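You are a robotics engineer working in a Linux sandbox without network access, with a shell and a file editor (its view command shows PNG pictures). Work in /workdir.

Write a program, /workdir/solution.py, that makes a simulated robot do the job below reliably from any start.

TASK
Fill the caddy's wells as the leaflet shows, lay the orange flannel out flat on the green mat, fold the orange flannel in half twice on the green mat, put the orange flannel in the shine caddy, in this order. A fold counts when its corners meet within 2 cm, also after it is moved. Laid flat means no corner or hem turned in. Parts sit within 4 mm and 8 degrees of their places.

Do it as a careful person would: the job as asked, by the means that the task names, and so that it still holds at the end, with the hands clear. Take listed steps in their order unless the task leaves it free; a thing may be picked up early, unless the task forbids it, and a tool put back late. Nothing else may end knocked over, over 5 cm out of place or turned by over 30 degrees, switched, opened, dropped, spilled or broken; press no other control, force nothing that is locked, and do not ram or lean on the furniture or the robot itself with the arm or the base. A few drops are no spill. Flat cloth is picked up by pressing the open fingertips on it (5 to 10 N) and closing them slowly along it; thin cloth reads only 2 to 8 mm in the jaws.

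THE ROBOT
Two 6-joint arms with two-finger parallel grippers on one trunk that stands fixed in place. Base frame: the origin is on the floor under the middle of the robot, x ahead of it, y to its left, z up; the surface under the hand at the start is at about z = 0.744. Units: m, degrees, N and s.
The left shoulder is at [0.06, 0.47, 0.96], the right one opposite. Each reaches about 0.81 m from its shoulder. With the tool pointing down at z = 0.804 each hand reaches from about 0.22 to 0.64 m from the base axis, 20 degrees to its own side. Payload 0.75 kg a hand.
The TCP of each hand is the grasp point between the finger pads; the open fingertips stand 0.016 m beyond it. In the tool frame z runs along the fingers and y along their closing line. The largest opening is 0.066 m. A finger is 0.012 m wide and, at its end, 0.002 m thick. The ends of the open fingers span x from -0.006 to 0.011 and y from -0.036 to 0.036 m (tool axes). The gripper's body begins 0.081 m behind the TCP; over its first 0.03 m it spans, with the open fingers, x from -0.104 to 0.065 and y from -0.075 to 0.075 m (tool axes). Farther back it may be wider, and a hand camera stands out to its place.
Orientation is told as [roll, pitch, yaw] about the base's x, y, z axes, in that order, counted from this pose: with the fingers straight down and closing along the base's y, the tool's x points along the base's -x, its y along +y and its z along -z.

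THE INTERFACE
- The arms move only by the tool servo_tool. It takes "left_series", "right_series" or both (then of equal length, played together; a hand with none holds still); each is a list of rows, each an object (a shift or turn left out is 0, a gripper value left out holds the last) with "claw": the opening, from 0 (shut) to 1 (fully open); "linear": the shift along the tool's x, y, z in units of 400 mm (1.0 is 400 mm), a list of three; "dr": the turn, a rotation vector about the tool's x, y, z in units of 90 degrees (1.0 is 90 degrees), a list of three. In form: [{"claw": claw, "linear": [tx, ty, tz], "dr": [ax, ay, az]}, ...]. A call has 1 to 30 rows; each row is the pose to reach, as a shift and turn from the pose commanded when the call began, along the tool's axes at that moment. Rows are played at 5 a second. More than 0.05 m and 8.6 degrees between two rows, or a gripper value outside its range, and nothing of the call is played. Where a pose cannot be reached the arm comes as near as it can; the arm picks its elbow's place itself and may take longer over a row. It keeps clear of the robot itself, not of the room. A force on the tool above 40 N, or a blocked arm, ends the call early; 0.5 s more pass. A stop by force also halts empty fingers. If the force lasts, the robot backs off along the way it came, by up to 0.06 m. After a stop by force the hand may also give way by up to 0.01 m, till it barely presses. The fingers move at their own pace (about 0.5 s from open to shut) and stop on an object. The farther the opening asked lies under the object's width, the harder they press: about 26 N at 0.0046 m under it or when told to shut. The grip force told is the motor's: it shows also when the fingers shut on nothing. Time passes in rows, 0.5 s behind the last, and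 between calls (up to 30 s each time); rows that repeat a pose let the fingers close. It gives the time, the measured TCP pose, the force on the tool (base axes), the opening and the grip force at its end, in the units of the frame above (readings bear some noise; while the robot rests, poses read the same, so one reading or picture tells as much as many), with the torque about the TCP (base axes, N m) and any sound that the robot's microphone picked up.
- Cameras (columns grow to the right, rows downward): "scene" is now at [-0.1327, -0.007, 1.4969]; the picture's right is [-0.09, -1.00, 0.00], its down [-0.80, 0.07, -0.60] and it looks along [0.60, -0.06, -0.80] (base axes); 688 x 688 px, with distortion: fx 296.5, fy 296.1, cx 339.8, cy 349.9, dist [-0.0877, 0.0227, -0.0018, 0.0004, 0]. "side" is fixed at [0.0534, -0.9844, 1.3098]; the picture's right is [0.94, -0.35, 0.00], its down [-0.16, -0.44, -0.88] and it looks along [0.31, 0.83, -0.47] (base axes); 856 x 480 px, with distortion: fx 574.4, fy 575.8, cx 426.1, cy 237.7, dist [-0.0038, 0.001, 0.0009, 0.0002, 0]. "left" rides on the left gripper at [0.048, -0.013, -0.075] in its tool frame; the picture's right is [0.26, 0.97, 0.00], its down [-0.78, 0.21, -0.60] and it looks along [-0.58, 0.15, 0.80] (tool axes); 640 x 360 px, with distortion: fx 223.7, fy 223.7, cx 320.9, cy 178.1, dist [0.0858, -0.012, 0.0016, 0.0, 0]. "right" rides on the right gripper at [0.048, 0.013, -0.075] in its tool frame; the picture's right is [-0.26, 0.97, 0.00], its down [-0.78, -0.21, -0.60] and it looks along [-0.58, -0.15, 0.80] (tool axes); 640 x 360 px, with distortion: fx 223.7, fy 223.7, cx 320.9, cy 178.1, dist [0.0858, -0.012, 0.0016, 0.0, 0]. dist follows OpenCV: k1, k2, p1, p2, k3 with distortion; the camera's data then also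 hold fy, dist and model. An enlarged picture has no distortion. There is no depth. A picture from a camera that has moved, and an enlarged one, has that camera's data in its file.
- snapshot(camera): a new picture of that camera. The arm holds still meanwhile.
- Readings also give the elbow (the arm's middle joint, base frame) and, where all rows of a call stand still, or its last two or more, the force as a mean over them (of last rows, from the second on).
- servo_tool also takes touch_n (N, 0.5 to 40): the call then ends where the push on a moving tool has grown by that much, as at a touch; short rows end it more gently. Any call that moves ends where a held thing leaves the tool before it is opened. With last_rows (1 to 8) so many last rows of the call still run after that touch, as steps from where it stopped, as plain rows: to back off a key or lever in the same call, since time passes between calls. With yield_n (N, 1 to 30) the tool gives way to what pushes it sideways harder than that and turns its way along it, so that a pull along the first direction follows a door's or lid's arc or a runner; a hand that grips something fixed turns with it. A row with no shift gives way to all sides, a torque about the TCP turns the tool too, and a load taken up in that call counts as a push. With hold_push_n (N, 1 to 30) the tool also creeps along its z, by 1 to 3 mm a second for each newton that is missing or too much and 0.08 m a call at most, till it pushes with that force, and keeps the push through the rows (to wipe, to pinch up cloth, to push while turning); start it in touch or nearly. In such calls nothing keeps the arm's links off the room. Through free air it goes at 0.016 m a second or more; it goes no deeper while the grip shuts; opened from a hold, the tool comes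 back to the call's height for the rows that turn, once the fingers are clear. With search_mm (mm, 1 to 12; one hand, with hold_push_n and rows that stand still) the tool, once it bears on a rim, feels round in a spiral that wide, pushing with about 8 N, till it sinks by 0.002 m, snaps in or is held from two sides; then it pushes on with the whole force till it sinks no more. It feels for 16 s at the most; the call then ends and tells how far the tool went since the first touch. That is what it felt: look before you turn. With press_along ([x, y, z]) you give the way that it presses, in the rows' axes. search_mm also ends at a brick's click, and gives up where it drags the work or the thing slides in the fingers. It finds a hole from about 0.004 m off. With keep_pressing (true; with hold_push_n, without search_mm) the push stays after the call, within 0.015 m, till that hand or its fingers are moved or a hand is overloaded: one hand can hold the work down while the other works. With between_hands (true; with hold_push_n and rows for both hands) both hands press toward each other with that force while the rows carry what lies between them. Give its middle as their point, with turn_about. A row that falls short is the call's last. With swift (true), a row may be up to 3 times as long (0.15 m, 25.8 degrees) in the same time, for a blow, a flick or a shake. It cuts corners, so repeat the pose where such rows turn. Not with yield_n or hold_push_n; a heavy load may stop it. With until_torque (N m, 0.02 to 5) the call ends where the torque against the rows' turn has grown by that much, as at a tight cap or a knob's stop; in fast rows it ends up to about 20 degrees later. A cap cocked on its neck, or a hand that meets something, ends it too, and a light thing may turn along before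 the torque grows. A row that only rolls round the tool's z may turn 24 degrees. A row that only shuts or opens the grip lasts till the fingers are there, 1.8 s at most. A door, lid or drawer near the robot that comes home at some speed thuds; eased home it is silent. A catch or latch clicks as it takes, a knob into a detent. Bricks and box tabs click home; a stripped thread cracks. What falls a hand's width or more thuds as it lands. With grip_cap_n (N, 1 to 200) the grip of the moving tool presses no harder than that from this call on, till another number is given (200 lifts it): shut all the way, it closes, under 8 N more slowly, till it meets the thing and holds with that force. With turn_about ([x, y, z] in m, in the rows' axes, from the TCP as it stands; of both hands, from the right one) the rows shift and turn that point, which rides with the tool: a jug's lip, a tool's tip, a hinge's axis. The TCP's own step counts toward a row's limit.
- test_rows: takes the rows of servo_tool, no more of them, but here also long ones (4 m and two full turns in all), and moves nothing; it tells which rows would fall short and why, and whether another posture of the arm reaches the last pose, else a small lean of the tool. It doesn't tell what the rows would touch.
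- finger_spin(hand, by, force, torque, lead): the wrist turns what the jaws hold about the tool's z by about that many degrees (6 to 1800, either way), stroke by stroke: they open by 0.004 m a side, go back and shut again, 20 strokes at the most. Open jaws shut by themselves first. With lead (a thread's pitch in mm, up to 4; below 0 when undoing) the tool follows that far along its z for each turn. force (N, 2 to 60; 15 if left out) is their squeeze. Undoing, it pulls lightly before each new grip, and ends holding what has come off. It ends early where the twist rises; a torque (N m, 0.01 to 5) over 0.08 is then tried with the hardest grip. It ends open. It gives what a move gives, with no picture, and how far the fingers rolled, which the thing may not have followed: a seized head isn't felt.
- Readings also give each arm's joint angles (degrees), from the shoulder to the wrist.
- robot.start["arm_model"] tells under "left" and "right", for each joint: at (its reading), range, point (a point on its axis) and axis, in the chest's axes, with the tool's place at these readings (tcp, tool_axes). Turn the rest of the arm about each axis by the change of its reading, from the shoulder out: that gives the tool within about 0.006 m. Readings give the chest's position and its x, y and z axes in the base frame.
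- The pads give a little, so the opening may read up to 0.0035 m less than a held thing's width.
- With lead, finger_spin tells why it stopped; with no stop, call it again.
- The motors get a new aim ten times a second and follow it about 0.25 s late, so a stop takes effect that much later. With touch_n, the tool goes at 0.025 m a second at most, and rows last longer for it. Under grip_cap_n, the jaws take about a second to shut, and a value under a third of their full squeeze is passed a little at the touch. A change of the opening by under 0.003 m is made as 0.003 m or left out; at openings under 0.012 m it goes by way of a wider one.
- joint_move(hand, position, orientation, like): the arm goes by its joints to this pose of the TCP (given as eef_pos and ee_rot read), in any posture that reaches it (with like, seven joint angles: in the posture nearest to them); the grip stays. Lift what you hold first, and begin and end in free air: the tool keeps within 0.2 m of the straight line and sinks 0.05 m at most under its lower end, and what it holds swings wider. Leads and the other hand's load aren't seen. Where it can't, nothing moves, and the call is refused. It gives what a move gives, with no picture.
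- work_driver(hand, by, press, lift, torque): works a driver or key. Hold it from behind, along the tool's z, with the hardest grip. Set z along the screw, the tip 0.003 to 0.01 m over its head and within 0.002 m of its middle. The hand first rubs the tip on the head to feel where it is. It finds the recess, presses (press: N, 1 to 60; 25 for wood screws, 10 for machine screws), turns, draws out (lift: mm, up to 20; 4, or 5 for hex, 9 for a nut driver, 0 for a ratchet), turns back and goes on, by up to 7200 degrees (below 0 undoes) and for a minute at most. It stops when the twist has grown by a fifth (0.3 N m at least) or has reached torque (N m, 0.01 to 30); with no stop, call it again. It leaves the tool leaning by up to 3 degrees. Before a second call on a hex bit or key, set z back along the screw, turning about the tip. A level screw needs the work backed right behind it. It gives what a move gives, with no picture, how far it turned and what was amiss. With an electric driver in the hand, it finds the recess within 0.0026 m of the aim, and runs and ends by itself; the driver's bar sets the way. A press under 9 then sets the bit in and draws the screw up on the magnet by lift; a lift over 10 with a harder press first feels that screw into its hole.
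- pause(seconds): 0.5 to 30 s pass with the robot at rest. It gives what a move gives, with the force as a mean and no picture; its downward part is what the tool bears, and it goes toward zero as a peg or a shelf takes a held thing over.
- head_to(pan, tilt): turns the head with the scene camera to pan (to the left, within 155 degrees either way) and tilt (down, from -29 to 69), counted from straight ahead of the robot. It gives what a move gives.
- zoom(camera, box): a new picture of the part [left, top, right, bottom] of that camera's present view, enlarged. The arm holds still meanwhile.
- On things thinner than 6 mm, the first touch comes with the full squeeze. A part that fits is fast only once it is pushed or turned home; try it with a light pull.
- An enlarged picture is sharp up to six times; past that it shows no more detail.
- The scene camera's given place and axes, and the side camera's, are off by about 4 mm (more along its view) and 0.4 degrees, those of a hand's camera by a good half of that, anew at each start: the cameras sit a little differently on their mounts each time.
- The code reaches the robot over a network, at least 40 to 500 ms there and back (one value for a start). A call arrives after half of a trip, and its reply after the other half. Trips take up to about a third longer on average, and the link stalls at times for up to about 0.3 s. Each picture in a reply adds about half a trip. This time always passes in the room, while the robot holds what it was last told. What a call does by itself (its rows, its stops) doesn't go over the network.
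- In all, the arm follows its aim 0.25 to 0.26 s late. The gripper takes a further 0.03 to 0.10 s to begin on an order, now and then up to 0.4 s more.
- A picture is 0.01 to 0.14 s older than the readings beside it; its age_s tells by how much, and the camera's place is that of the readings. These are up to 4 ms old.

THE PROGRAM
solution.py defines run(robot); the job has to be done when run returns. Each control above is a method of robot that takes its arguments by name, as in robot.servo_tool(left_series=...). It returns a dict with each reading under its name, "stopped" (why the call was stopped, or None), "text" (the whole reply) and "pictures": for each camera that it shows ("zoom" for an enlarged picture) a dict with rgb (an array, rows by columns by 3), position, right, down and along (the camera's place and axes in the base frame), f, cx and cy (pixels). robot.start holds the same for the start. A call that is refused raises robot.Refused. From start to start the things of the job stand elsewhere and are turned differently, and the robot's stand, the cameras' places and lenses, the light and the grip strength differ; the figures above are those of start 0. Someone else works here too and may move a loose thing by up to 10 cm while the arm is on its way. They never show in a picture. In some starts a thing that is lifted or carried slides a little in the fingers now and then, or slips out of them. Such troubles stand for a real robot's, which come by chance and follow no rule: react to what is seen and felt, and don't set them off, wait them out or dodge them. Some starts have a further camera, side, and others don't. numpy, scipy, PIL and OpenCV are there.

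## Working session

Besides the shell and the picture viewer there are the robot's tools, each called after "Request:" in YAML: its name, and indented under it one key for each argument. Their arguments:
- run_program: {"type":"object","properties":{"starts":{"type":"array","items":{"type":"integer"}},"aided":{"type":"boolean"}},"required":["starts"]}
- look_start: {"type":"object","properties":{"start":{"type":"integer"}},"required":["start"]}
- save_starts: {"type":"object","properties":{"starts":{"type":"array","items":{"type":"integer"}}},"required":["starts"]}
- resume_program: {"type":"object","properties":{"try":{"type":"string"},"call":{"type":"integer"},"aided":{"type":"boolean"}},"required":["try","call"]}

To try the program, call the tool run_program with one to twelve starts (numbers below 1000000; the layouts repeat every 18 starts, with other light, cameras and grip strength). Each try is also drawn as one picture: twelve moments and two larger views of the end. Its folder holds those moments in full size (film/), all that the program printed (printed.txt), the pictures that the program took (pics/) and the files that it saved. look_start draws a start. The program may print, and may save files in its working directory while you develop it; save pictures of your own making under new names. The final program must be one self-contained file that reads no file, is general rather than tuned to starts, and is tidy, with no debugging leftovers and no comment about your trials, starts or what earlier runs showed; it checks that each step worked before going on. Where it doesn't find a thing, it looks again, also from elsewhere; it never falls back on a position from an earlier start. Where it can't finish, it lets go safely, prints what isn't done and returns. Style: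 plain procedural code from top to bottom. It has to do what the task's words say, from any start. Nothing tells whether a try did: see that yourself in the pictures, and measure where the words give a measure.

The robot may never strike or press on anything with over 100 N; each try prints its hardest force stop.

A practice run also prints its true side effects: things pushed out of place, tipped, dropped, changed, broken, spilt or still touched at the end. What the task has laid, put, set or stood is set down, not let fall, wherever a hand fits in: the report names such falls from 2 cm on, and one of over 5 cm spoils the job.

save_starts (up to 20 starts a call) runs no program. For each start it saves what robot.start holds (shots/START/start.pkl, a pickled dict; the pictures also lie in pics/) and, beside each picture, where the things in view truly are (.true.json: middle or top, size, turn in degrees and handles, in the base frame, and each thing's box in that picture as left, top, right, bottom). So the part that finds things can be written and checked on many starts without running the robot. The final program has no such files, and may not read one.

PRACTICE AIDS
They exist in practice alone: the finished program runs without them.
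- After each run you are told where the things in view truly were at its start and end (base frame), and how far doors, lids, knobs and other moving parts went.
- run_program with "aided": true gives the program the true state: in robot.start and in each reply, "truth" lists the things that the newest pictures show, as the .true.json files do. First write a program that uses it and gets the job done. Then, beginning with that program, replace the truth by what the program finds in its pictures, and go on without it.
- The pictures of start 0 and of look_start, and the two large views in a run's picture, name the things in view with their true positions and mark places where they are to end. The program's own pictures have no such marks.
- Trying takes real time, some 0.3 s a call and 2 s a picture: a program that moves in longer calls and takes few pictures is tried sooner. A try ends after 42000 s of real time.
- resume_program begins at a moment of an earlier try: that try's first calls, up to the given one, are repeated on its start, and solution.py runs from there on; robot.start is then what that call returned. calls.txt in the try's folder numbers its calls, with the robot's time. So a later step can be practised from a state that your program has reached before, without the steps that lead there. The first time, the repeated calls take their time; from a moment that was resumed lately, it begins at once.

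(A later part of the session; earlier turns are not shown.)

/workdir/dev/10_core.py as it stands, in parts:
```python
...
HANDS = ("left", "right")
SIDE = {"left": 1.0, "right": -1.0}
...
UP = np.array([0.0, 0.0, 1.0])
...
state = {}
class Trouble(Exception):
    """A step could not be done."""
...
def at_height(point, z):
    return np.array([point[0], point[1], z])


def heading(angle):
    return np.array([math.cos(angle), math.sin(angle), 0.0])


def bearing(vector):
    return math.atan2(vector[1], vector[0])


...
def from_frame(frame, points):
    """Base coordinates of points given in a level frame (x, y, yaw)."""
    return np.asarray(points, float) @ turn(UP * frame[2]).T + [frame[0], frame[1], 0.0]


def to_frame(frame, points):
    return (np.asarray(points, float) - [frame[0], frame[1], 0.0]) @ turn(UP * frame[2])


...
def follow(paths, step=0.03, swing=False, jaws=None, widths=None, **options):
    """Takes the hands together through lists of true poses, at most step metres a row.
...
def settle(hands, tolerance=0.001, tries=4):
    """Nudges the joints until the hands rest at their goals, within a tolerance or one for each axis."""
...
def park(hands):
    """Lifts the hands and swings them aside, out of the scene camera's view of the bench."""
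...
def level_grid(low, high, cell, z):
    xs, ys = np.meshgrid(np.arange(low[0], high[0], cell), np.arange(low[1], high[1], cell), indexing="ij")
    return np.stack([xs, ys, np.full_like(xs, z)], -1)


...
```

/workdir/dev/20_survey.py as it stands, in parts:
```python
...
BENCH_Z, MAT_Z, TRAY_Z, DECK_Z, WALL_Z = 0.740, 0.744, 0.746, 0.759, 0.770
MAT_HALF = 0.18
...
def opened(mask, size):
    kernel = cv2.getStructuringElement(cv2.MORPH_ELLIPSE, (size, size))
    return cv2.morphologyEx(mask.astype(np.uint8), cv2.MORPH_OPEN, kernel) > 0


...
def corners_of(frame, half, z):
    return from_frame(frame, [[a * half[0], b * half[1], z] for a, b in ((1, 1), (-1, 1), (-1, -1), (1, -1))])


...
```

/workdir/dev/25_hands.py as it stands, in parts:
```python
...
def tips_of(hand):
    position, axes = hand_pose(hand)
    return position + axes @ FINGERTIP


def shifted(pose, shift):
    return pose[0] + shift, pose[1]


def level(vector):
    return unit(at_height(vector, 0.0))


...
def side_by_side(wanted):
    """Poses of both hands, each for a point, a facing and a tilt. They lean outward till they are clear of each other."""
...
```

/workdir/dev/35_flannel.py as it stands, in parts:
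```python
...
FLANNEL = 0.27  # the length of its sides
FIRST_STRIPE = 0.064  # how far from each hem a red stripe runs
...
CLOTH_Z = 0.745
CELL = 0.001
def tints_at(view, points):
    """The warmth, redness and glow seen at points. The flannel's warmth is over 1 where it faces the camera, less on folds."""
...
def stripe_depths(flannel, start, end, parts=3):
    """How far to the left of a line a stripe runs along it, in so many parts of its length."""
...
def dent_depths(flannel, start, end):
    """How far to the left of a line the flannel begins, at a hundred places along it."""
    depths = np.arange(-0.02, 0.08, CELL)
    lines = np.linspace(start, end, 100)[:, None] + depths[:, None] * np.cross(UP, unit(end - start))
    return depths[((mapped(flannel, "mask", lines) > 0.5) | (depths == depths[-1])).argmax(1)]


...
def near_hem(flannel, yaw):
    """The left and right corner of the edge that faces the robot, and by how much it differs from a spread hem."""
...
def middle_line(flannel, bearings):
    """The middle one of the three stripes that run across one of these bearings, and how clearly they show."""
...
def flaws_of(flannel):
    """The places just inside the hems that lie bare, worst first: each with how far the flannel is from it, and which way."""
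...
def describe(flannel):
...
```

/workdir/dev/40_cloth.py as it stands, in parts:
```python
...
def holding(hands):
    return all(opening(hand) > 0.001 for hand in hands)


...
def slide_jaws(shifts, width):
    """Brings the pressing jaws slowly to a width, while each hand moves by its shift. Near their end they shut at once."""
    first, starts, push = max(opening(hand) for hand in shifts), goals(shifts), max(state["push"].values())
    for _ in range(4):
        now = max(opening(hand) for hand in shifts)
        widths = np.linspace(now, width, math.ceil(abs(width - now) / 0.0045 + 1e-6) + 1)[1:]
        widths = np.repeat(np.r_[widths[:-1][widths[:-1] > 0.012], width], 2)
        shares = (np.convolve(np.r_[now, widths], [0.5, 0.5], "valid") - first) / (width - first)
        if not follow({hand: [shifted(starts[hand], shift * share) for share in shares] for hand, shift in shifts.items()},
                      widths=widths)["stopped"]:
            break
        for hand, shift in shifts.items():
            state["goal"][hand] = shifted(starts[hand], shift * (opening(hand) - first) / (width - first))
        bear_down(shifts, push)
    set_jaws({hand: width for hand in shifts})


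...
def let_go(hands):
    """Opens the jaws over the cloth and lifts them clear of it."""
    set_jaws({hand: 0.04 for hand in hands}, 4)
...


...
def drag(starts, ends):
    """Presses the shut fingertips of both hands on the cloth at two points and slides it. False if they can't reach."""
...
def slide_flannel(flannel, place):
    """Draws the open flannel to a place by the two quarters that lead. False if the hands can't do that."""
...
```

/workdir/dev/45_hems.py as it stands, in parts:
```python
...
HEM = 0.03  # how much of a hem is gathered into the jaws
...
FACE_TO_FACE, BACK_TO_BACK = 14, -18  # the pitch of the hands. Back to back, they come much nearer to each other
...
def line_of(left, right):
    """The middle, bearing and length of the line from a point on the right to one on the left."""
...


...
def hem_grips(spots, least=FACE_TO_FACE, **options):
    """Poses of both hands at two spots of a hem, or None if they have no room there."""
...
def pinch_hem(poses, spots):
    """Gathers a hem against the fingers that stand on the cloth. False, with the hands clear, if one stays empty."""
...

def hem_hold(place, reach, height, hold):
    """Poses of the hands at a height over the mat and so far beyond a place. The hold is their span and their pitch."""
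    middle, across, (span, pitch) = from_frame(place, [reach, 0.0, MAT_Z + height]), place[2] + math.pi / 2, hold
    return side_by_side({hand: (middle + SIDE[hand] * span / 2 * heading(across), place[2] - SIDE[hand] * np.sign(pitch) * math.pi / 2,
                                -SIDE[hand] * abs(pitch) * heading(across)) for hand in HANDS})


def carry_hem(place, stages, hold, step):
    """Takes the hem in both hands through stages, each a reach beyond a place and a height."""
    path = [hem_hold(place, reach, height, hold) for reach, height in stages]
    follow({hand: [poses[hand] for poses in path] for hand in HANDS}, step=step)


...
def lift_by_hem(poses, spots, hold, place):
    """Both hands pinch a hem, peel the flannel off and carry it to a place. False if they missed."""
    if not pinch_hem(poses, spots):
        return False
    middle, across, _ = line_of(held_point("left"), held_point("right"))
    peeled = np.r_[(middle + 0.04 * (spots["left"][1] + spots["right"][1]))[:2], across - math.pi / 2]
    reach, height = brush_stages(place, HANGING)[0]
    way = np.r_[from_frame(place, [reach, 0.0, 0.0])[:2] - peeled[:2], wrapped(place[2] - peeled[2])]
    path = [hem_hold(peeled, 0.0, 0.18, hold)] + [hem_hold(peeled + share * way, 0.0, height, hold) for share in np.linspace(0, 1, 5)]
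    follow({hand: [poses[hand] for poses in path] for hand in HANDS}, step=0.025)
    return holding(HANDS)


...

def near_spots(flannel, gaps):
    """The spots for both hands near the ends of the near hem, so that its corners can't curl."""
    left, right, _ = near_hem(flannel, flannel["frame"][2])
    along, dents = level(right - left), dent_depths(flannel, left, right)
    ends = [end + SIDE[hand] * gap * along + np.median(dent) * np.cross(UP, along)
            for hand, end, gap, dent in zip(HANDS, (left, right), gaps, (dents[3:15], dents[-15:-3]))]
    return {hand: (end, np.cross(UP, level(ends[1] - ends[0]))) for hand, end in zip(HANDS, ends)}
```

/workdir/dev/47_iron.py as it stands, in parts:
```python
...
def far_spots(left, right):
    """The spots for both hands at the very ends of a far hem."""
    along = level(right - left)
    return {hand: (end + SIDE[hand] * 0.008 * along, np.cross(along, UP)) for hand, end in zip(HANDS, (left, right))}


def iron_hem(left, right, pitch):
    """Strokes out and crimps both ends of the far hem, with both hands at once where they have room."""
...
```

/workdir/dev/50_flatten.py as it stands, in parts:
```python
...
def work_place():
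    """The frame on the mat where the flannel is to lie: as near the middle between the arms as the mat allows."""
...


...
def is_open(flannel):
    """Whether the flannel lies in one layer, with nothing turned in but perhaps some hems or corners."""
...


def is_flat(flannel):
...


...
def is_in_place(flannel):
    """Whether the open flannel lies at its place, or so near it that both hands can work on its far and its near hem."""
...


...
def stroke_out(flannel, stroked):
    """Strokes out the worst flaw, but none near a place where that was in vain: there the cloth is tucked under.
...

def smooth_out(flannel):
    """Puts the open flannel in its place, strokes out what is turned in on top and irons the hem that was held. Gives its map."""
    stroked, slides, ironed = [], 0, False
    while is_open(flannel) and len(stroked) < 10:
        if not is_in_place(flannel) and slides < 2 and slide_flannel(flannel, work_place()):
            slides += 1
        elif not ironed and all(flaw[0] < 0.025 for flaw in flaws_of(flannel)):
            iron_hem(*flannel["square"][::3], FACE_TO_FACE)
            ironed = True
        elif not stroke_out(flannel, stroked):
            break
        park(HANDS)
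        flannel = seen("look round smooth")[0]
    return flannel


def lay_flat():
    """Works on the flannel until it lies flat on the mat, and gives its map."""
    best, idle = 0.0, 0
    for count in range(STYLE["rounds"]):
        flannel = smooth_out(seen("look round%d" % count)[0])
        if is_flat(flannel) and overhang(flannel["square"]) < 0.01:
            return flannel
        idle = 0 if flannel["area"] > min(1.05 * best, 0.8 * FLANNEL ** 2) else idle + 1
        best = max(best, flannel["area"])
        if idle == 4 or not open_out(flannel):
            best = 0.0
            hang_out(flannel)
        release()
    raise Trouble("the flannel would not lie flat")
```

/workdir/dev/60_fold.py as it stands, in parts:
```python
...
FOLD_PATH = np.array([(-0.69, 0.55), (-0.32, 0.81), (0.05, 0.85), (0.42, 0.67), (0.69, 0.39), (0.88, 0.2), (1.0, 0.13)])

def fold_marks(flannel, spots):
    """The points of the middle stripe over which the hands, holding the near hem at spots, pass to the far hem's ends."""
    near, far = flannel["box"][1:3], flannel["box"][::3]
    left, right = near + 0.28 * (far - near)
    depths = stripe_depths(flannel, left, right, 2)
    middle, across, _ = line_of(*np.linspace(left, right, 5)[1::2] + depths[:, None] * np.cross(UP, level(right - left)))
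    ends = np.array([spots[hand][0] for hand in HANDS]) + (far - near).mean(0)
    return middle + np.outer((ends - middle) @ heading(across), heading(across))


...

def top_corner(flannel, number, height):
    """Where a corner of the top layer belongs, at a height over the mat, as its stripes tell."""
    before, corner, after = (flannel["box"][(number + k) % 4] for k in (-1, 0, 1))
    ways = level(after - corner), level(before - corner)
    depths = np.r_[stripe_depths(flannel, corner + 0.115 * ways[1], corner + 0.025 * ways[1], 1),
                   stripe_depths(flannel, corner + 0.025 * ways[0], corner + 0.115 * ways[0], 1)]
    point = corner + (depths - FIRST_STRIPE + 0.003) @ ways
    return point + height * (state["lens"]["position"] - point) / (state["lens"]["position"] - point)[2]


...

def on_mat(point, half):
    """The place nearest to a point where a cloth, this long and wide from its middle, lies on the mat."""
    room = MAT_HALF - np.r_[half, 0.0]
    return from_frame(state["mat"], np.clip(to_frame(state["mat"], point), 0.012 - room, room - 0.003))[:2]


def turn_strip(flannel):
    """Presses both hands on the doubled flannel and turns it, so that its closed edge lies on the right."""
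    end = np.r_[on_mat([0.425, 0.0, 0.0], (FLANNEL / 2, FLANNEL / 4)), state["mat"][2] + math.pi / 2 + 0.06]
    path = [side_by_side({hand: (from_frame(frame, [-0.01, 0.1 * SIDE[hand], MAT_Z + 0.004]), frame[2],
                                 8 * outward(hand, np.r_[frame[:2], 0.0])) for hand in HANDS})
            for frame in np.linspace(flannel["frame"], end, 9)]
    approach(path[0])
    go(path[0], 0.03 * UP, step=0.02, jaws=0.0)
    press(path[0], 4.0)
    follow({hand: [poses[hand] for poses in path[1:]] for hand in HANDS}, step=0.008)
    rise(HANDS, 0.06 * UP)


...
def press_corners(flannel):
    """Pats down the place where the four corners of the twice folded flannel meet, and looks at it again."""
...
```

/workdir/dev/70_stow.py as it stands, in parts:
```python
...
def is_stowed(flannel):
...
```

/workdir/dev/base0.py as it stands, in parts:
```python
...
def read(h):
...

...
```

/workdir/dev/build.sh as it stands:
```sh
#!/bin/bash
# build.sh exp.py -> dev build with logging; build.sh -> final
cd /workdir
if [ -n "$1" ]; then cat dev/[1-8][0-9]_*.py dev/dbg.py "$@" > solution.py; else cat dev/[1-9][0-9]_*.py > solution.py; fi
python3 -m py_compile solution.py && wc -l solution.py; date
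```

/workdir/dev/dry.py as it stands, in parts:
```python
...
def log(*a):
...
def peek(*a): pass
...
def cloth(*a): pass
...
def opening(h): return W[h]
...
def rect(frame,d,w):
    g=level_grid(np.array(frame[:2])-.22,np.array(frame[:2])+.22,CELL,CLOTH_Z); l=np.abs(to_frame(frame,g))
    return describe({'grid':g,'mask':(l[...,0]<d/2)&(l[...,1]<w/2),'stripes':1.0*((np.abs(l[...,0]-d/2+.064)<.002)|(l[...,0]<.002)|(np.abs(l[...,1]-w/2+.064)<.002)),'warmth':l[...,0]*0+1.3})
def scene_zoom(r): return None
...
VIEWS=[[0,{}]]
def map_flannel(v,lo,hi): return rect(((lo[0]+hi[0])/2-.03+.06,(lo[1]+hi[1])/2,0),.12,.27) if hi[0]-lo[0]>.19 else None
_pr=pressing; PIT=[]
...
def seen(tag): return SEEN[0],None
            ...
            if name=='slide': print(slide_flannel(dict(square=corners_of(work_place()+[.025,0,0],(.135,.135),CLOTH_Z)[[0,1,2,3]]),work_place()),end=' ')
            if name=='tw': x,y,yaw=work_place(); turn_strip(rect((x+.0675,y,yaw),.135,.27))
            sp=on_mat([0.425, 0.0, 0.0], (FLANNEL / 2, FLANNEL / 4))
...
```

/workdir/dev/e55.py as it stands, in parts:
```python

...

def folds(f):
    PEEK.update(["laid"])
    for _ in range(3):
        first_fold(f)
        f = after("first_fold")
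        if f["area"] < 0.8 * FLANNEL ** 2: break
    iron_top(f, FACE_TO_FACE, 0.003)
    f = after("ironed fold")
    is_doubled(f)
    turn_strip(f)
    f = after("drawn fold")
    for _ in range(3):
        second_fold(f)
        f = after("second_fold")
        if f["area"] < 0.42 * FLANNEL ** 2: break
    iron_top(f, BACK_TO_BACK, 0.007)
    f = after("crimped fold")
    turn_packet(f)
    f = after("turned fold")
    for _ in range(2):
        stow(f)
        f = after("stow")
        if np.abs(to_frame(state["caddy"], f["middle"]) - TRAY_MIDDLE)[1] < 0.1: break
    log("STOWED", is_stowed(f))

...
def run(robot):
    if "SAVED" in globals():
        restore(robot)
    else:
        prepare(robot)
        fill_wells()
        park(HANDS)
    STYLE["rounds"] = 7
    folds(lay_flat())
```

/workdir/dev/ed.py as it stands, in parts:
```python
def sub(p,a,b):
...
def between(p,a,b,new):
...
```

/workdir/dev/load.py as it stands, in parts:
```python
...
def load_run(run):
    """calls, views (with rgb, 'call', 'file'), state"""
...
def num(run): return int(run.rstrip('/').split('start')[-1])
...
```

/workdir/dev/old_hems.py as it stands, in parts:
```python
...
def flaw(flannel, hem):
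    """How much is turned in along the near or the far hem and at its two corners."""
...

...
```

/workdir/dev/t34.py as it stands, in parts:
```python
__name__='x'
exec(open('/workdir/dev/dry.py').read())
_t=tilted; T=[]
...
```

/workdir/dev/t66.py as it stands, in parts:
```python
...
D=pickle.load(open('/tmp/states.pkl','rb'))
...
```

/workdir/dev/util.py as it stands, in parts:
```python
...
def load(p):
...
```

```bash
cd /workdir && cp dev/60_fold.py dev/old_fold17.py && cat dev/ed.py && cat > dev/ed_tmp.py <<'E'
exec(open('dev/ed.py').read())
p='dev/45_hems.py'
between(p,'def hem_hold(','def carry_hem(','''def hem_poses(points, yaw, pitch):
    """Poses of the hands that hold a hem at two points, with their jaws along a bearing."""
    return side_by_side({hand: (point, yaw - SIDE[hand] * np.sign(pitch) * math.pi / 2,
                                -SIDE[hand] * abs(pitch) * heading(yaw + math.pi / 2)) for hand, point in zip(HANDS, points)})


def hem_hold(place, reach, height, hold):
    """Poses of the hands at a height over the mat and so far beyond a place. The hold is their span and their pitch."""
    return hem_poses(from_frame(place, [[reach, SIDE[hand] * hold[0] / 2, MAT_Z + height] for hand in HANDS]), place[2], hold[1])


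def follow_both(path, step):
    follow({hand: [poses[hand] for poses in path] for hand in HANDS}, step=step)


''')
sub(p,'''    path = [hem_hold(place, reach, height, hold) for reach, height in stages]
    follow({hand: [poses[hand] for poses in path] for hand in HANDS}, step=step)
''','''    follow_both([hem_hold(place, reach, height, hold) for reach, height in stages], step)
''')
sub(p,'''    follow({hand: [poses[hand] for poses in path] for hand in HANDS}, step=0.025)
''','''    follow_both(path, 0.025)
''')
s=open(p).read(); s=s[:s.index('def near_spots(')]+'''def near_spots(flannel, gaps):
    """The spots for both hands, these gaps from the ends of the near hem. Where it is raised, its stripe tells its place."""
    left, right, _ = near_hem(flannel, flannel["frame"][2])
    along, dents = level(right - left), dent_depths(flannel, left, right)
    depths = np.minimum(np.median([dents[3:15], dents[-15:-3]], 1), stripe_depths(flannel, left, right)[::2] - FIRST_STRIPE + 0.005)
    ends = [end + SIDE[hand] * gap * along + max(depth, -0.025) * np.cross(UP, along)
            for hand, end, gap, depth in zip(HANDS, (left, right), gaps, depths)]
    return {hand: (end, np.cross(UP, level(ends[1] - ends[0]))) for hand, end in zip(HANDS, ends)}
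'''
open(p,'w').write(s)
p='dev/47_iron.py'
sub(p,'SIDE[hand] * 0.008 * along','SIDE[hand] * 0.013 * along')
p='dev/40_cloth.py'
sub(p,'''        if not follow({hand: [shifted(starts[hand], shift * share) for share in shares] for hand, shift in shifts.items()},
                      widths=widths)["stopped"]:
            break
        for hand, shift in shifts.items():
            state["goal"][hand] = shifted(starts[hand], shift * (opening(hand) - first) / (width - first))
''','''        if not follow({hand: [shifted(starts[hand], shift * share) for share in shares] for hand, shift in shifts.items()},
                      widths=widths)["stopped"]:
            break
        for hand, shift in shifts.items():
            state["goal"][hand] = shifted(starts[hand], shift * (opening(hand) - first) / (width - first))
        if all(abs(opening(hand) - width) < 0.004 for hand in shifts):
            break
''')
p='dev/50_flatten.py'
between(p,'def smooth_out(','def lay_flat(','''def skew_of(flannel):
    """By how much the diagonal from the far left corner is too short. It is best a little the longer one:

    its corners go round the outside of the second fold."""
    square = flannel["square"]
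    return np.linalg.norm(square[1] - square[3]) + 0.006 - np.linalg.norm(square[0] - square[2])


def square_up(flannel, more):
    """One hand holds down a far corner while the other stretches the short diagonal from there. False if they can't reach."""
    square, skew = flannel["square"], skew_of(flannel)
    starts = square.mean(0) + 0.76 * (square[int(skew < 0)::2] - square.mean(0))
    is_near = starts[:, :1] == starts[:, 0].min()
    log("STRETCH %.0f" % (1000 * skew))
    return drag(starts, starts + is_near * (0.38 * abs(skew) + more) * level(starts[is_near[:, 0]][0] - square.mean(0)))


def smooth_out(flannel):
    """Puts the open flannel in its place, strokes out what is turned in on top, irons the hem that was held and pulls it square.

    Gives its map."""
    stroked, slides, stretches, ironed = [], 0, 0, False
    while is_open(flannel) and len(stroked) < 10:
        if not is_in_place(flannel) and slides < 2 and slide_flannel(flannel, work_place()):
            slides += 1
        elif not ironed and all(flaw[0] < 0.025 for flaw in flaws_of(flannel)):
            iron_hem(*flannel["square"][::3], FACE_TO_FACE)
            ironed = True
        elif not stroke_out(flannel, stroked):
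            stretches += 1
            if not (is_flat(flannel) and abs(skew_of(flannel)) > 0.008 and stretches < 4 and square_up(flannel, 0.004 * stretches)):
                break
        park(HANDS)
        flannel = seen("look round smooth")[0]
    log("SKEW %.0f" % (1000 * skew_of(flannel)))
    return flannel


''')
p='dev/60_fold.py'
between(p,'def fold_marks(','def top_corner(','''def look_beyond(start, near, far, width):
    """An enlarged view of the bench between two reaches beyond a frame, and the low and the high corner of that region."""
    region = corners_of(np.r_[from_frame(start, [(near + far) / 2, 0.0, 0.0])[:2], start[2]], ((far - near) / 2, width / 2), CLOTH_Z)
    return scene_zoom(region), region.min(0), region.max(0)


def on_mat(point, half):
    """The place nearest to a point where a cloth, this long and wide from its middle, lies on the mat."""
    room = MAT_HALF - 0.01 - np.r_[half, 0.0]
    return from_frame(state["mat"], np.clip(to_frame(state["mat"], point), -room, room))[:2]


def draw_taut(flannel, hold):
    """Pulls the flannel toward the robot by the held hem. Gives the frame midway between the hands."""
    start = np.r_[min(0.275, state["mat"][0] - 0.087), on_mat(flannel["middle"], flannel["sides"][1:3] / 2)[1], state["mat"][2]]
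    carry_hem(start, [(0.0, 0.022)], hold, 0.01)
    settle(HANDS, 0.002, 1)
    return start


def fold_line(start, span, doubled):
    """A point of the line to fold the taut flannel about, and the bearing across it.

    That is its middle stripe. The doubled flannel goes along its closed edge, so that its open corners meet."""
    flannel = map_flannel(*look_beyond(start, 0.07, 0.28, span + 0.11))
    VIEWS[-1][1]["tag"] = "look taut"; cloth("taut")
    flannel = flannel and dict(flannel, middle=from_frame(start, [FLANNEL / 2 - HEM, 0.0, CLOTH_Z]))
    if flannel is None:
        raise Trouble("the held flannel was not seen")
    line, _ = middle_line(flannel, start[2] + np.radians(np.arange(-12, 12, 0.25)))
    point = tips_of("left")[:2] - line[:2] * (line @ np.r_[tips_of("left")[:2], 1.0])
    near, far, _ = near_hem(flannel, start[2] + math.pi / 2)
    log("FOLD LINE", point, "stripe %.1f edge %.1f" % (math.degrees(bearing(line)), math.degrees(bearing(far - near))))
    return at_height(point, MAT_Z), bearing(far - near) + 0.012 if doubled else bearing(line)


def layer_left(start, span):
    """Whether some of the flannel stayed on the mat where the hands have lifted its hem."""
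    view, low, high = look_beyond(start, -0.045, 0.005, span + 0.08)
    VIEWS[-1][1]["tag"] = "look lifted"; cloth("lifted")
    area = opened(tints_at(view, level_grid(low, high, CELL, CLOTH_Z))[0] > 0.6, 3).sum() * CELL ** 2
    log("LEFT %.0f" % (1e6 * area))
    return area > 0.0005


def fold(flannel, gaps, pitch, doubled):
    """Both hands pinch the near hem, these gaps from its ends, and carry it onto the far one.

    Each goes to its mirror image beyond the fold: the cloth doesn't shear, so any other way would skew the fold."""
    spots = near_spots(flannel, gaps)
    poses, span = hem_grips(spots, pitch, roll=3.5 * doubled), line_of(spots["left"][0], spots["right"][0])[2]
    if poses is None:
        raise Trouble("the flannel's hem is out of reach")
    if not pinch_hem(poses, spots):
        return
    start = draw_taut(flannel, (span, pitch))
    point, yaw = fold_line(start, span, doubled)
    tips = np.array([at_height(tips_of(hand), MAT_Z) for hand in HANDS])
    lengths = np.clip((point - tips) @ heading(yaw), 0.075, 0.13)
    log("LENGTHS", np.round(1000 * lengths))
    path = [hem_poses(tips + np.outer(lengths, (1 + reach) * heading(yaw) + height * UP), yaw, pitch) for reach, height in FOLD_PATH]
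    follow_both(path[:1], 0.015)
    if doubled and layer_left(start, span) or not holding(HANDS):
        carry_hem(start, [(0.0, 0.022), (-0.01, 0.012)], (span, pitch), 0.015)
    else:
        follow_both(path[1:], 0.015)
        settle(HANDS, 0.0015, 2)
        peek(HANDS, "laid")
    let_go(HANDS)


def first_fold(flannel):
    fold(flannel, (0.016, 0.016), FACE_TO_FACE, False)


def second_fold(flannel):
    """The left hand keeps so near the closed edge that it stands on both layers, whichever of them is the wider."""
    fold(flannel, (flannel["sides"][2] - 0.111, 0.014), BACK_TO_BACK, True)


''')
s=open(p).read(); i=s.rindex('def on_mat('); s=s[:i]+s[s.index('def turn_strip('):]; open(p,'w').write(s)
sub(p,'''    follow({hand: [poses[hand] for poses in path[1:]] for hand in HANDS}, step=0.008)
''','''    follow_both(path[1:], 0.008)
''')
sub('dev/e55.py','''    log("STOWED", is_stowed(f))''','''    f = press_corners(f)
    log("STOWED", is_stowed(f))''')
sub('dev/e55.py','STYLE["rounds"] = 7','STYLE["rounds"] = 8')
p='dev/dry.py'
sub(p,"def map_flannel(v,lo,hi): return rect(((lo[0]+hi[0])/2-.03+.06,(lo[1]+hi[1])/2,0),.12,.27) if hi[0]-lo[0]>.19 else None","def map_flannel(v,lo,hi): return rect((lo[0]+.04,(lo[1]+hi[1])/2,0),.27,hi[1]-lo[1]-.08) if .205<hi[0]-lo[0]<.215 else None\ndef layer_left(*a): return False")
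sub(p,"            if name=='tw':","            if name=='sq':\n                for k in (1,-1): print(square_up(dict(square=rect(work_place(),.27,.27)['box']+np.outer([k,0,0,k],[0,.015,0])),.004),end=' '); park(HANDS)\n            if name=='tw':")
E
python3 dev/ed_tmp.py && python3 dev/dry.py 3 sq f1 tw f2 i2 tp 2>&1 | cut -c1-210
```

```text
def sub(p,a,b):
    s=open(p).read(); assert a in s,(p,a); open(p,'w').write(s.replace(a,b))
def between(p,a,b,new):
    s=open(p).read(); i=s.index(a); j=s.index(b,i) if b else len(s); open(p,'w').write(s[:i]+new+s[j:])
True True sq  0 [32, 10, 32, 10]  l q2< 75 q4  -23..  1 q5  38.. 90 q6   -0.. 44 j 10 x0.230 r q2< 58 q4   -6..  6 q5  22.. 89 q6  -45..  1 j  7 x0.273 short 0 clash 0
True True sq  1 [44, 10, 44, 10]  l q2< 75 q4  -31..  1 q5  19.. 90 q6   -0.. 41 j  7 x0.254 r q2< 65 q4   -6..  3 q5  25.. 89 q6  -46..  1 j  9 x0.273 short 0 clash 0
True True sq  5 [10, 10, 10, 10]  l q2< 73 q4   -6..  1 q5  31.. 90 q6   -0.. 39 j 11 x0.291 r q2< 73 q4   -6..  4 q5  35.. 89 q6  -36..  1 j 12 x0.273 short 0 clash 0
True True sq 14 [10, 10, 10, -2]  l q2< 65 q4   -6..  3 q5  37.. 90 q6   -0.. 37 j  8 x0.256 r q2< 68 q4   -6.. -0 q5  33.. 89 q6  -30..  1 j 11 x0.251 short 0 clash 0
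True True sq 16 [22, 10, 22, 10]  l q2< 74 q4  -16..  1 q5  36.. 90 q6   -0.. 47 j 10 x0.291 r q2< 73 q4   -6..  7 q5  34.. 89 q6  -42..  1 j 12 x0.273 short 0 clash 0
f1  0 [14, 14]  l q2< 73 q4  -17..  1 q5  37.. 90 q6   -0.. 54 j  9 x0.244 r q2< 51 q4   -6.. 23 q5  21.. 89 q6  -76..  1 j  8 x0.256 short 0 clash 0
f1  1 [14, 14]  l q2< 73 q4  -17..  1 q5  42.. 90 q6   -0.. 54 j  9 x0.245 r q2< 51 q4   -6.. 20 q5  23.. 89 q6  -76..  1 j  8 x0.256 short 0 clash 0
f1  5 [14, 14]  l q2< 60 q4  -20..  1 q5  28.. 90 q6   -0.. 67 j  7 x0.250 r q2< 63 q4   -6.. 11 q5  31.. 89 q6  -59..  1 j  7 x0.256 short 0 clash 0
ERR /dev/60_fold.py", line 81, in first_fold
    fold(flannel, (0.016, 0.016), FACE_TO_FACE, False)
    ~~~~^^^^^^^^^^^^^^^^^^^^^^^^^^^^^^^^^^^^^^^^^^^^^^
  File "/workdir/dev/60_fold.py", line 61, in fold
    raise Trouble("the flannel's hem is out of reach")
Trouble: the flannel's hem is out of reach

f1 14 [None, None]  short 0 clash 0
f1 16 [14, 14]  l q2< 63 q4  -20..  1 q5  33.. 90 q6   -0.. 63 j  7 x0.249 r q2< 59 q4   -6.. 12 q5  28.. 89 q6  -63..  1 j  7 x0.256 short 0 clash 0
tw  0 []  l q2< 73 q4   -0..  3 q5  52.. 90 q6 -157..  1 j  6 x0.225 r q2< 74 q4   -6.. -3 q5  41.. 89 q6  -51.. 33 j  5 x0.273 short 0 clash 0
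tw  1 []  l q2< 74 q4   -1..  2 q5  40.. 90 q6 -154..  1 j  6 x0.244 r q2< 74 q4   -6.. -3 q5  46.. 89 q6  -53.. 31 j  5 x0.273 short 0 clash 0
tw  5 []  l q2< 64 q4   -0..  3 q5  45.. 90 q6 -156..  1 j  6 x0.235 r q2< 74 q4   -6.. -3 q5  45.. 89 q6  -49.. 43 j  6 x0.273 short 0 clash 0
tw 14 []  l q2< 63 q4   -8..  3 q5  41.. 90 q6 -153..  1 j  7 x0.208 r q2< 73 q4   -6.. -3 q5  51.. 89 q6  -46.. 46 j  6 x0.273 short 0 clash 0
tw 16 []  l q2< 72 q4   -0..  3 q5  45.. 90 q6 -153..  1 j  6 x0.254 r q2< 74 q4   -6.. -3 q5  35.. 89 q6  -51.. 39 j  6 x0.273 short 0 clash 0
f2  0 [-18, -18]  l q2< 73 q4  -23..  1 q5  31.. 90 q6 -142..  1 j  9 x0.243 r q2< 62 q4   -6.. 17 q5  22.. 89 q6    0..132 j  8 x0.253 short 0 clash 0
f2  1 [-18, -18]  l q2< 73 q4  -23..  1 q5  34.. 90 q6 -138..  1 j  9 x0.243 r q2< 62 q4   -6.. 17 q5  25.. 89 q6    0..128 j  8 x0.253 short 0 clash 0
f2  5 [-18, -18]  l q2< 70 q4  -25..  1 q5  27.. 90 q6 -138..  1 j 10 x0.245 r q2< 67 q4   -6.. 14 q5  24.. 89 q6    0..137 j 10 x0.253 short 0 clash 0
ERR    fold(flannel, (flannel["sides"][2] - 0.111, 0.014), BACK_TO_BACK, True)
    ~~~~^^^^^^^^^^^^^^^^^^^^^^^^^^^^^^^^^^^^^^^^^^^^^^^^^^^^^^^^^^^^^^^^^^^
  File "/workdir/dev/60_fold.py", line 61, in fold
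    raise Trouble("the flannel's hem is out of reach")
Trouble: the flannel's hem is out of reach

f2 14 [None, None]  short 0 clash 0
f2 16 [-18, -18]  l q2< 70 q4  -25..  1 q5  30.. 90 q6 -134..  1 j  9 x0.245 r q2< 67 q4   -6.. 14 q5  28.. 89 q6    0..134 j  9 x0.253 short 0 clash 0
two i2  0 [-18, -18, -22, -18]  l q2< 75 q4  -20..  1 q5  48.. 90 q6 -128..  1 j  8 x0.291 r q2< 63 q4   -6.. 13 q5  40.. 89 q6    0..121 j  7 x0.273 short 0 clash 0
two i2  1 [-18, -18, -22, -18]  l q2< 75 q4  -20..  1 q5  48.. 90 q6 -128..  1 j  8 x0.291 r q2< 63 q4   -6.. 13 q5  40.. 89 q6    0..121 j  7 x0.273 short 0 clash 0
two i2  5 [-18, -18, -18, -18]  l q2< 71 q4  -16..  1 q5  44.. 90 q6 -124..  1 j  8 x0.291 r q2< 67 q4   -6.. 12 q5  43.. 89 q6    0..125 j  8 x0.273 short 0 clash 0
two i2 14 [-18, -18, -18, -18]  l q2< 68 q4  -17..  1 q5  41.. 90 q6 -125..  1 j  9 x0.291 r q2< 64 q4   -6.. 12 q5  40.. 89 q6    0..126 j  9 x0.273 short 0 clash 0
two i2 16 [-18, -18, -18, -18]  l q2< 71 q4  -16..  1 q5  44.. 90 q6 -124..  1 j  8 x0.291 r q2< 67 q4   -6.. 12 q5  43.. 89 q6    0..125 j  8 x0.273 short 0 clash 0
tp  0 [0, 0, 0, 0]  r q2< 74 q4  -10.. -3 q5  56.. 89 q6  -70.. 18 j  7 x0.274 short 0 clash 0
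tp  1 [0, 0, 0, 0]  r q2< 74 q4  -12.. -3 q5  54.. 89 q6  -71.. 20 j  8 x0.274 short 0 clash 0
tp  5 [0, 0, 0, 0]  r q2< 74 q4  -12.. -3 q5  54.. 89 q6  -67.. 20 j  8 x0.274 short 0 clash 0
tp 14 [0, 0, 0, 0]  r q2< 73 q4   -9.. -3 q5  61.. 89 q6  -71.. 17 j  7 x0.274 short 0 clash 0
tp 16 [0, 0, 0, 0]  r q2< 73 q4  -16.. -3 q5  44.. 89 q6  -72.. 23 j  7 x0.274 short 0 clash 0
```

```bash
cd /workdir && cat > dev/ed_tmp.py <<'E'
exec(open('dev/ed.py').read())
p='dev/60_fold.py'
sub(p,'''    room = MAT_HALF - 0.01 - np.r_[half, 0.0]
    return from_frame(state["mat"], np.clip(to_frame(state["mat"], point), -room, room))[:2]''','''    room = MAT_HALF - np.r_[half, 0.0]
    return from_frame(state["mat"], np.clip(to_frame(state["mat"], point), 0.012 - room, room - (0.001, 0.01, 0.0)))[:2]''')
sub(p,'''    poses, span = hem_grips(spots, pitch, roll=3.5 * doubled), line_of(spots["left"][0], spots["right"][0])[2]
''','''    span = line_of(spots["left"][0], spots["right"][0])[2]
    poses = next(filter(None, (hem_grips(spots, pitch, roll=3.5 * doubled, depth=depth) for depth in np.arange(0.01, 0.026, 0.003))), None)
''')
p='dev/dry.py'
sub(p,"1.0*((np.abs(l[...,0]-d/2+.064)<.002)|(l[...,0]<.002)|(np.abs(l[...,1]-w/2+.064)<.002))","0.14*np.exp(-(np.minimum(np.abs(l[...,:2]-.075),l[...,:2]).min(-1)/.003)**2)")
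E
python3 dev/ed_tmp.py && for s in 1 2 3 4 5; do python3 dev/dry.py $s f1 f2 2>&1 | grep -E "Trouble| 14 \[" | cut -c1-60; done; python3 - <<'E'
exec(open('dev/load.py').read())
# offline check of near_spots and fold_line on run 109
def log(*a): pass
for run in sorted(glob.glob('runs/109_start*')):
    calls,views,st=load_run(run); state.update(st); out=[]
    vs=[v for v in views if v.get('tag','').startswith('look')]; dbl=False
    for i,v in enumerate(vs):
        dbl|='drawn' in v['tag']
        if v['tag']!='look taut': continue
        off=np.r_[st['mat'][:2]-v['truth']['green mat']['top'][:2],0]
        u=vs[i-1]; c=np.array(u['truth']['orange flannel']['own_corners'])+off
        f=describe(map_flannel(u,c.min(0)-[.04,.17 if dbl else .04,0],c.max(0)+.04)); sp=near_spots(f,(.016,.016))
        n=c[np.argsort(c[:,0])[:2]]; n=n[np.argsort(-n[:,1])] if not dbl else n[[0,0]]
        state['readings']=[k[2] for k in calls[:v['call']] if 'left_eef_pos' in k[2]][-1]
        T=np.array([tips_of(h) for h in HANDS]); start=np.r_[T.mean(0)[:2],st['mat'][2]]; span=np.linalg.norm(T[0]-T[1])
        g=map_flannel(v,from_frame(start,[.07,-span/2-.055,0]),from_frame(start,[.28,span/2+.055,0])); g['middle']=from_frame(start,[.105,0,CLOTH_Z])
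        line,cl=middle_line(g,start[2]+np.radians(np.arange(-12,12,.25))); a,b,_=near_hem(g,start[2]+math.pi/2)
        out.append('spot-corner %3.0f %3.0f L %s stripe %4.1f edge %4.1f cl %2.0f'%(*[1000*(sp[h][0]-p)[0] for h,p in zip(HANDS,n)],np.round(-1000*np.c_[T[:,:2],[1,1]]@line),math.degrees(bearing(line)),math.degrees(bearing(b-a)),1000*cl))
    print(num(run),' | '.join(out))
E
```

```text
f1 14 [14, 14]  l q2< 53 q4  -19..  2 q5  21.. 88 q6   -1.. 
f2 14 [-18, -18]  l q2< 62 q4  -17..  2 q5  22.. 88 q6 -144.
f1 14 [14, 14]  l q2< 55 q4  -17..  4 q5  20.. 86 q6   -2.. 
f2 14 [-18, -18]  l q2< 64 q4  -15..  4 q5  20.. 86 q6 -145.
    raise Trouble("the flannel's hem is out of reach")
Trouble: the flannel's hem is out of reach
f1 14 [None, 10, None, 14]  short 0 clash 0
    raise Trouble("the flannel's hem is out of reach")
Trouble: the flannel's hem is out of reach
f2 14 [None, None, None, 12]  short 0 clash 0
f1 14 [14, None, 14, 14]  l q2< 55 q4  -23.. -1 q5  26.. 92 
f2 14 [-18, None, -18, -2]  l q2< 64 q4  -20.. -1 q5  27.. 9
f1 14 [14, 14]  l q2< 57 q4  -22.. -1 q5  21.. 87 q6   -1.. 
f2 14 [-18, -18]  l q2< 66 q4  -20.. -1 q5  21.. 87 q6 -144.
1 spot-corner  -1   1 L [100. 112.] stripe  3.0 edge -16.3 cl 19 | spot-corner   2  -5 L [112. 110.] stripe -0.0 edge -1.6 cl 19
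12 spot-corner   3   2 L [109. 111.] stripe  0.8 edge  0.1 cl 16 | spot-corner   5   5 L [112. 110.] stripe -1.0 edge  0.3 cl 15
14 spot-corner  -0  -2 L [118. 112.] stripe -0.9 edge -2.7 cl 17 | spot-corner  -3   2 L [123. 112.] stripe -6.4 edge -4.9 cl 18
20 spot-corner  -1  -1 L [112. 112.] stripe -0.1 edge -1.1 cl 18 | spot-corner   1  -0 L [114. 112.] stripe -1.9 edge -1.5 cl 21
22 spot-corner   3  -5 L [107. 111.] stripe  0.3 edge -22.4 cl 18 | spot-corner   1  -4 L [117. 119.] stripe  1.1 edge  0.2 cl 22
24 spot-corner   2  -2 L [ 97. 107.] stripe  2.2 edge  3.2 cl 21 | spot-corner   3  -0 L [113. 113.] stripe -0.5 edge -4.3 cl 15
3 spot-corner  -2  -0 L [112. 112.] stripe  0.3 edge -0.9 cl 18 | spot-corner  13   1 L [114. 108.] stripe -2.7 edge -3.1 cl 19
31 spot-corner   1   1 L [113. 117.] stripe  0.3 edge  0.7 cl 17 | spot-corner   2 -18 L [112. 116.] stripe  1.6 edge  2.1 cl 23
35 spot-corner  -2 -13 L [ 99. 103.] stripe  0.6 edge -26.5 cl 17 | spot-corner  15  -1 L [111. 111.] stripe -0.9 edge  1.2 cl 20
5 
7 spot-corner  -1   1 L [126. 113.] stripe -3.0 edge -4.3 cl 16 | spot-corner   0  -1 L [112. 110.] stripe  0.2 edge -0.3 cl 19
9 spot-corner   0   1 L [106. 108.] stripe  0.6 edge  2.5 cl 19 | spot-corner   2  -0 L [112. 112.] stripe  1.1 edge  0.6 cl 18
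```

```bash
cd /workdir && cat > dev/t95.py <<'E'
# fold 2: directions at taut vs the lateral result
exec(open('dev/load.py').read())
def log(*a): pass
print('travel | cross, along, edge, corner | needed for L3-L2, L4-L1, mean | trueA trueB')
for run in sys.argv[1:]:
    calls,views,st=load_run(run); state.update(st)
    vs=[v for v in views if v.get('tag','').startswith('look')]
    if not any('crimped' in v['tag'] for v in vs): continue
    get=lambda t:[v for v in vs if v['tag'][5:].startswith(t)][-1]
    C=lambda v:np.array(v['truth']['orange flannel']['own_corners'])+np.r_[st['mat'][:2]-v['truth']['green mat']['top'][:2],0]
    def T(v):
        state['readings']=[k[2] for k in calls[:v['call']] if 'left_eef_pos' in k[2]][-1]; return np.array([tips_of(h) for h in HANDS])
    c=C(get('round')); o=np.argsort(c[:,0]); near=o[:2][np.argsort(-c[o[:2],1])]; far=o[2:][np.argsort(-c[o[2:],1])]; ids=[far[1],near[1],near[0],far[0]]
    v=get('taut'); t=T(v); tl=T(get('laid')); start=np.r_[t.mean(0)[:2],st['mat'][2]]; span=np.linalg.norm(t[0]-t[1])
    g=map_flannel(v,from_frame(start,[.07,-span/2-.055,0]),from_frame(start,[.28,span/2+.055,0])); g['middle']=from_frame(start,[.105,0,CLOTH_Z])
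    line,_=middle_line(g,start[2]+np.radians(np.arange(-12,12,.25))); al,_=middle_line(g,start[2]+np.radians(90+np.arange(-12,12,.25))); a,b,_=near_hem(g,start[2]+math.pi/2)
    r,l,_=near_hem(g,start[2]+math.pi)
    e=C(get('crimped'))[ids]; tr=bearing((tl-t).mean(0)); D=np.degrees; d=C(get('drawn'))[ids]
    n=[tr-(e[2]-e[1])[1]/.22,tr-(e[3]-e[0])[1]/.22]
    print('%3d %4.1f | %4.1f %4.1f %4.1f %4.1f | %4.1f %4.1f %4.1f | %4.1f %4.1f'%(num(run),D(tr),D(bearing(line)),D(bearing(al))-90,D(bearing(b-a)),D(bearing(r+[0,.016,0]-t[1])),*D(n),D(np.mean(n)),D(bearing(d[0]-d[3])),D(bearing(d[1]-d[2]))),'A moved',np.round(1000*(C(get('laid'))-C(v))[ids[0]][:2]))
E
python3 dev/t95.py runs/109_start*
```

```text
travel | cross, along, edge, corner | needed for L3-L2, L4-L1, mean | trueA trueB
  1  0.4 | -0.0 -1.8 -1.6  2.2 |  0.1 10.0  5.1 |  7.0 -2.9 A moved [13. -2.]
 12  1.4 | -1.0 -3.0  0.3  0.2 | -4.1 -0.5 -2.3 |  3.4 -0.9 A moved [18. -7.]
 14 -4.3 | -6.4 -7.1 -4.9 -4.6 | -5.9 22.5  8.3 |  3.1 -1.0 A moved [1. 2.]
 20 -4.9 | -1.9 -2.1 -1.5 -3.3 | -1.5 24.2 11.4 |  1.5 -0.6 A moved [-7.  6.]
 22 -2.5 |  1.1 -1.4  0.2 -1.4 | -2.5 32.4 14.9 | -0.8 -6.5 A moved [-5.  6.]
 24 -0.6 | -0.5  0.5 -4.3 -0.5 |  2.5  1.5  2.0 |  0.0  0.2 A moved [11.  3.]
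  3 -3.7 | -2.7 -3.2 -3.1 -0.4 | -2.7 25.2 11.3 |  2.1 -4.0 A moved [0. 4.]
 31  1.2 |  1.6  2.3  2.1  1.3 |  3.8  5.4  4.6 | -8.7 -13.3 A moved [1. 2.]
 35  0.9 | -0.9 -0.4  1.2  3.1 | -4.3  7.2  1.4 |  0.0 -7.9 A moved [ 7. -1.]
  7  0.3 |  0.2 -0.3 -0.3  0.5 | -1.0  1.1  0.1 |  1.7 -0.4 A moved [12.  2.]
  9  1.8 |  1.1  1.1  0.6  1.6 |  1.0  1.0  1.0 | -0.8 -2.4 A moved [21. -5.]
```

```bash
cd /workdir && cat > dev/ed_tmp.py <<'E'
exec(open('dev/ed.py').read())
p='dev/60_fold.py'
between(p,'def fold_line(','def layer_left(','''def fold_line(start, span, doubled):
    """The point of the taut flannel's middle stripe that lies beyond the left hand, and the bearing to fold it along.

    That is square to the stripe. The doubled flannel is folded along its length instead, so that its open corners meet."""
    flannel = map_flannel(*look_beyond(start, 0.07, 0.28, span + 0.11))
    VIEWS[-1][1]["tag"] = "look taut"; cloth("taut")
    if flannel is None:
        raise Trouble("the held flannel was not seen")
    flannel["middle"] = from_frame(start, [FLANNEL / 2 - HEM, 0.0, CLOTH_Z])
    across, along = (middle_line(flannel, start[2] + np.radians(about + np.arange(-12, 12, 0.25)))[0] for about in (0, 90))
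    point = tips_of("left")[:2] - across[:2] * (across @ at_height(tips_of("left"), 1.0))
    log("FOLD LINE", point, "across %.1f along %.1f" % (math.degrees(bearing(across)), math.degrees(bearing(along)) - 90))
    return at_height(point, MAT_Z), bearing(along) - math.radians(89.2) if doubled else bearing(across)


''')
E
python3 dev/ed_tmp.py && python3 dev/dry.py 1 f1 f2 | cut -c1-40 | head -12 && dev/build.sh dev/_cache.py dev/e55.py
```

```text
f1  0 [14, 14]  l q2< 72 q4  -10..  2 q5
f1  1 [14, 14]  l q2< 72 q4  -10..  2 q5
f1  5 [14, 14]  l q2< 55 q4  -18..  2 q5
f1 14 [14, 14]  l q2< 53 q4  -19..  2 q5
f1 16 [14, 14]  l q2< 58 q4  -16..  2 q5
f2  0 [-18, -18]  l q2< 71 q4  -14..  2 
f2  1 [-18, -18]  l q2< 71 q4  -14..  2 
f2  5 [-18, -18]  l q2< 65 q4  -17..  2 
f2 14 [-18, -18]  l q2< 62 q4  -17..  2 
f2 16 [-18, -18]  l q2< 65 q4  -17..  2 
2623 solution.py
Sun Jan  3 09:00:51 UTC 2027
```

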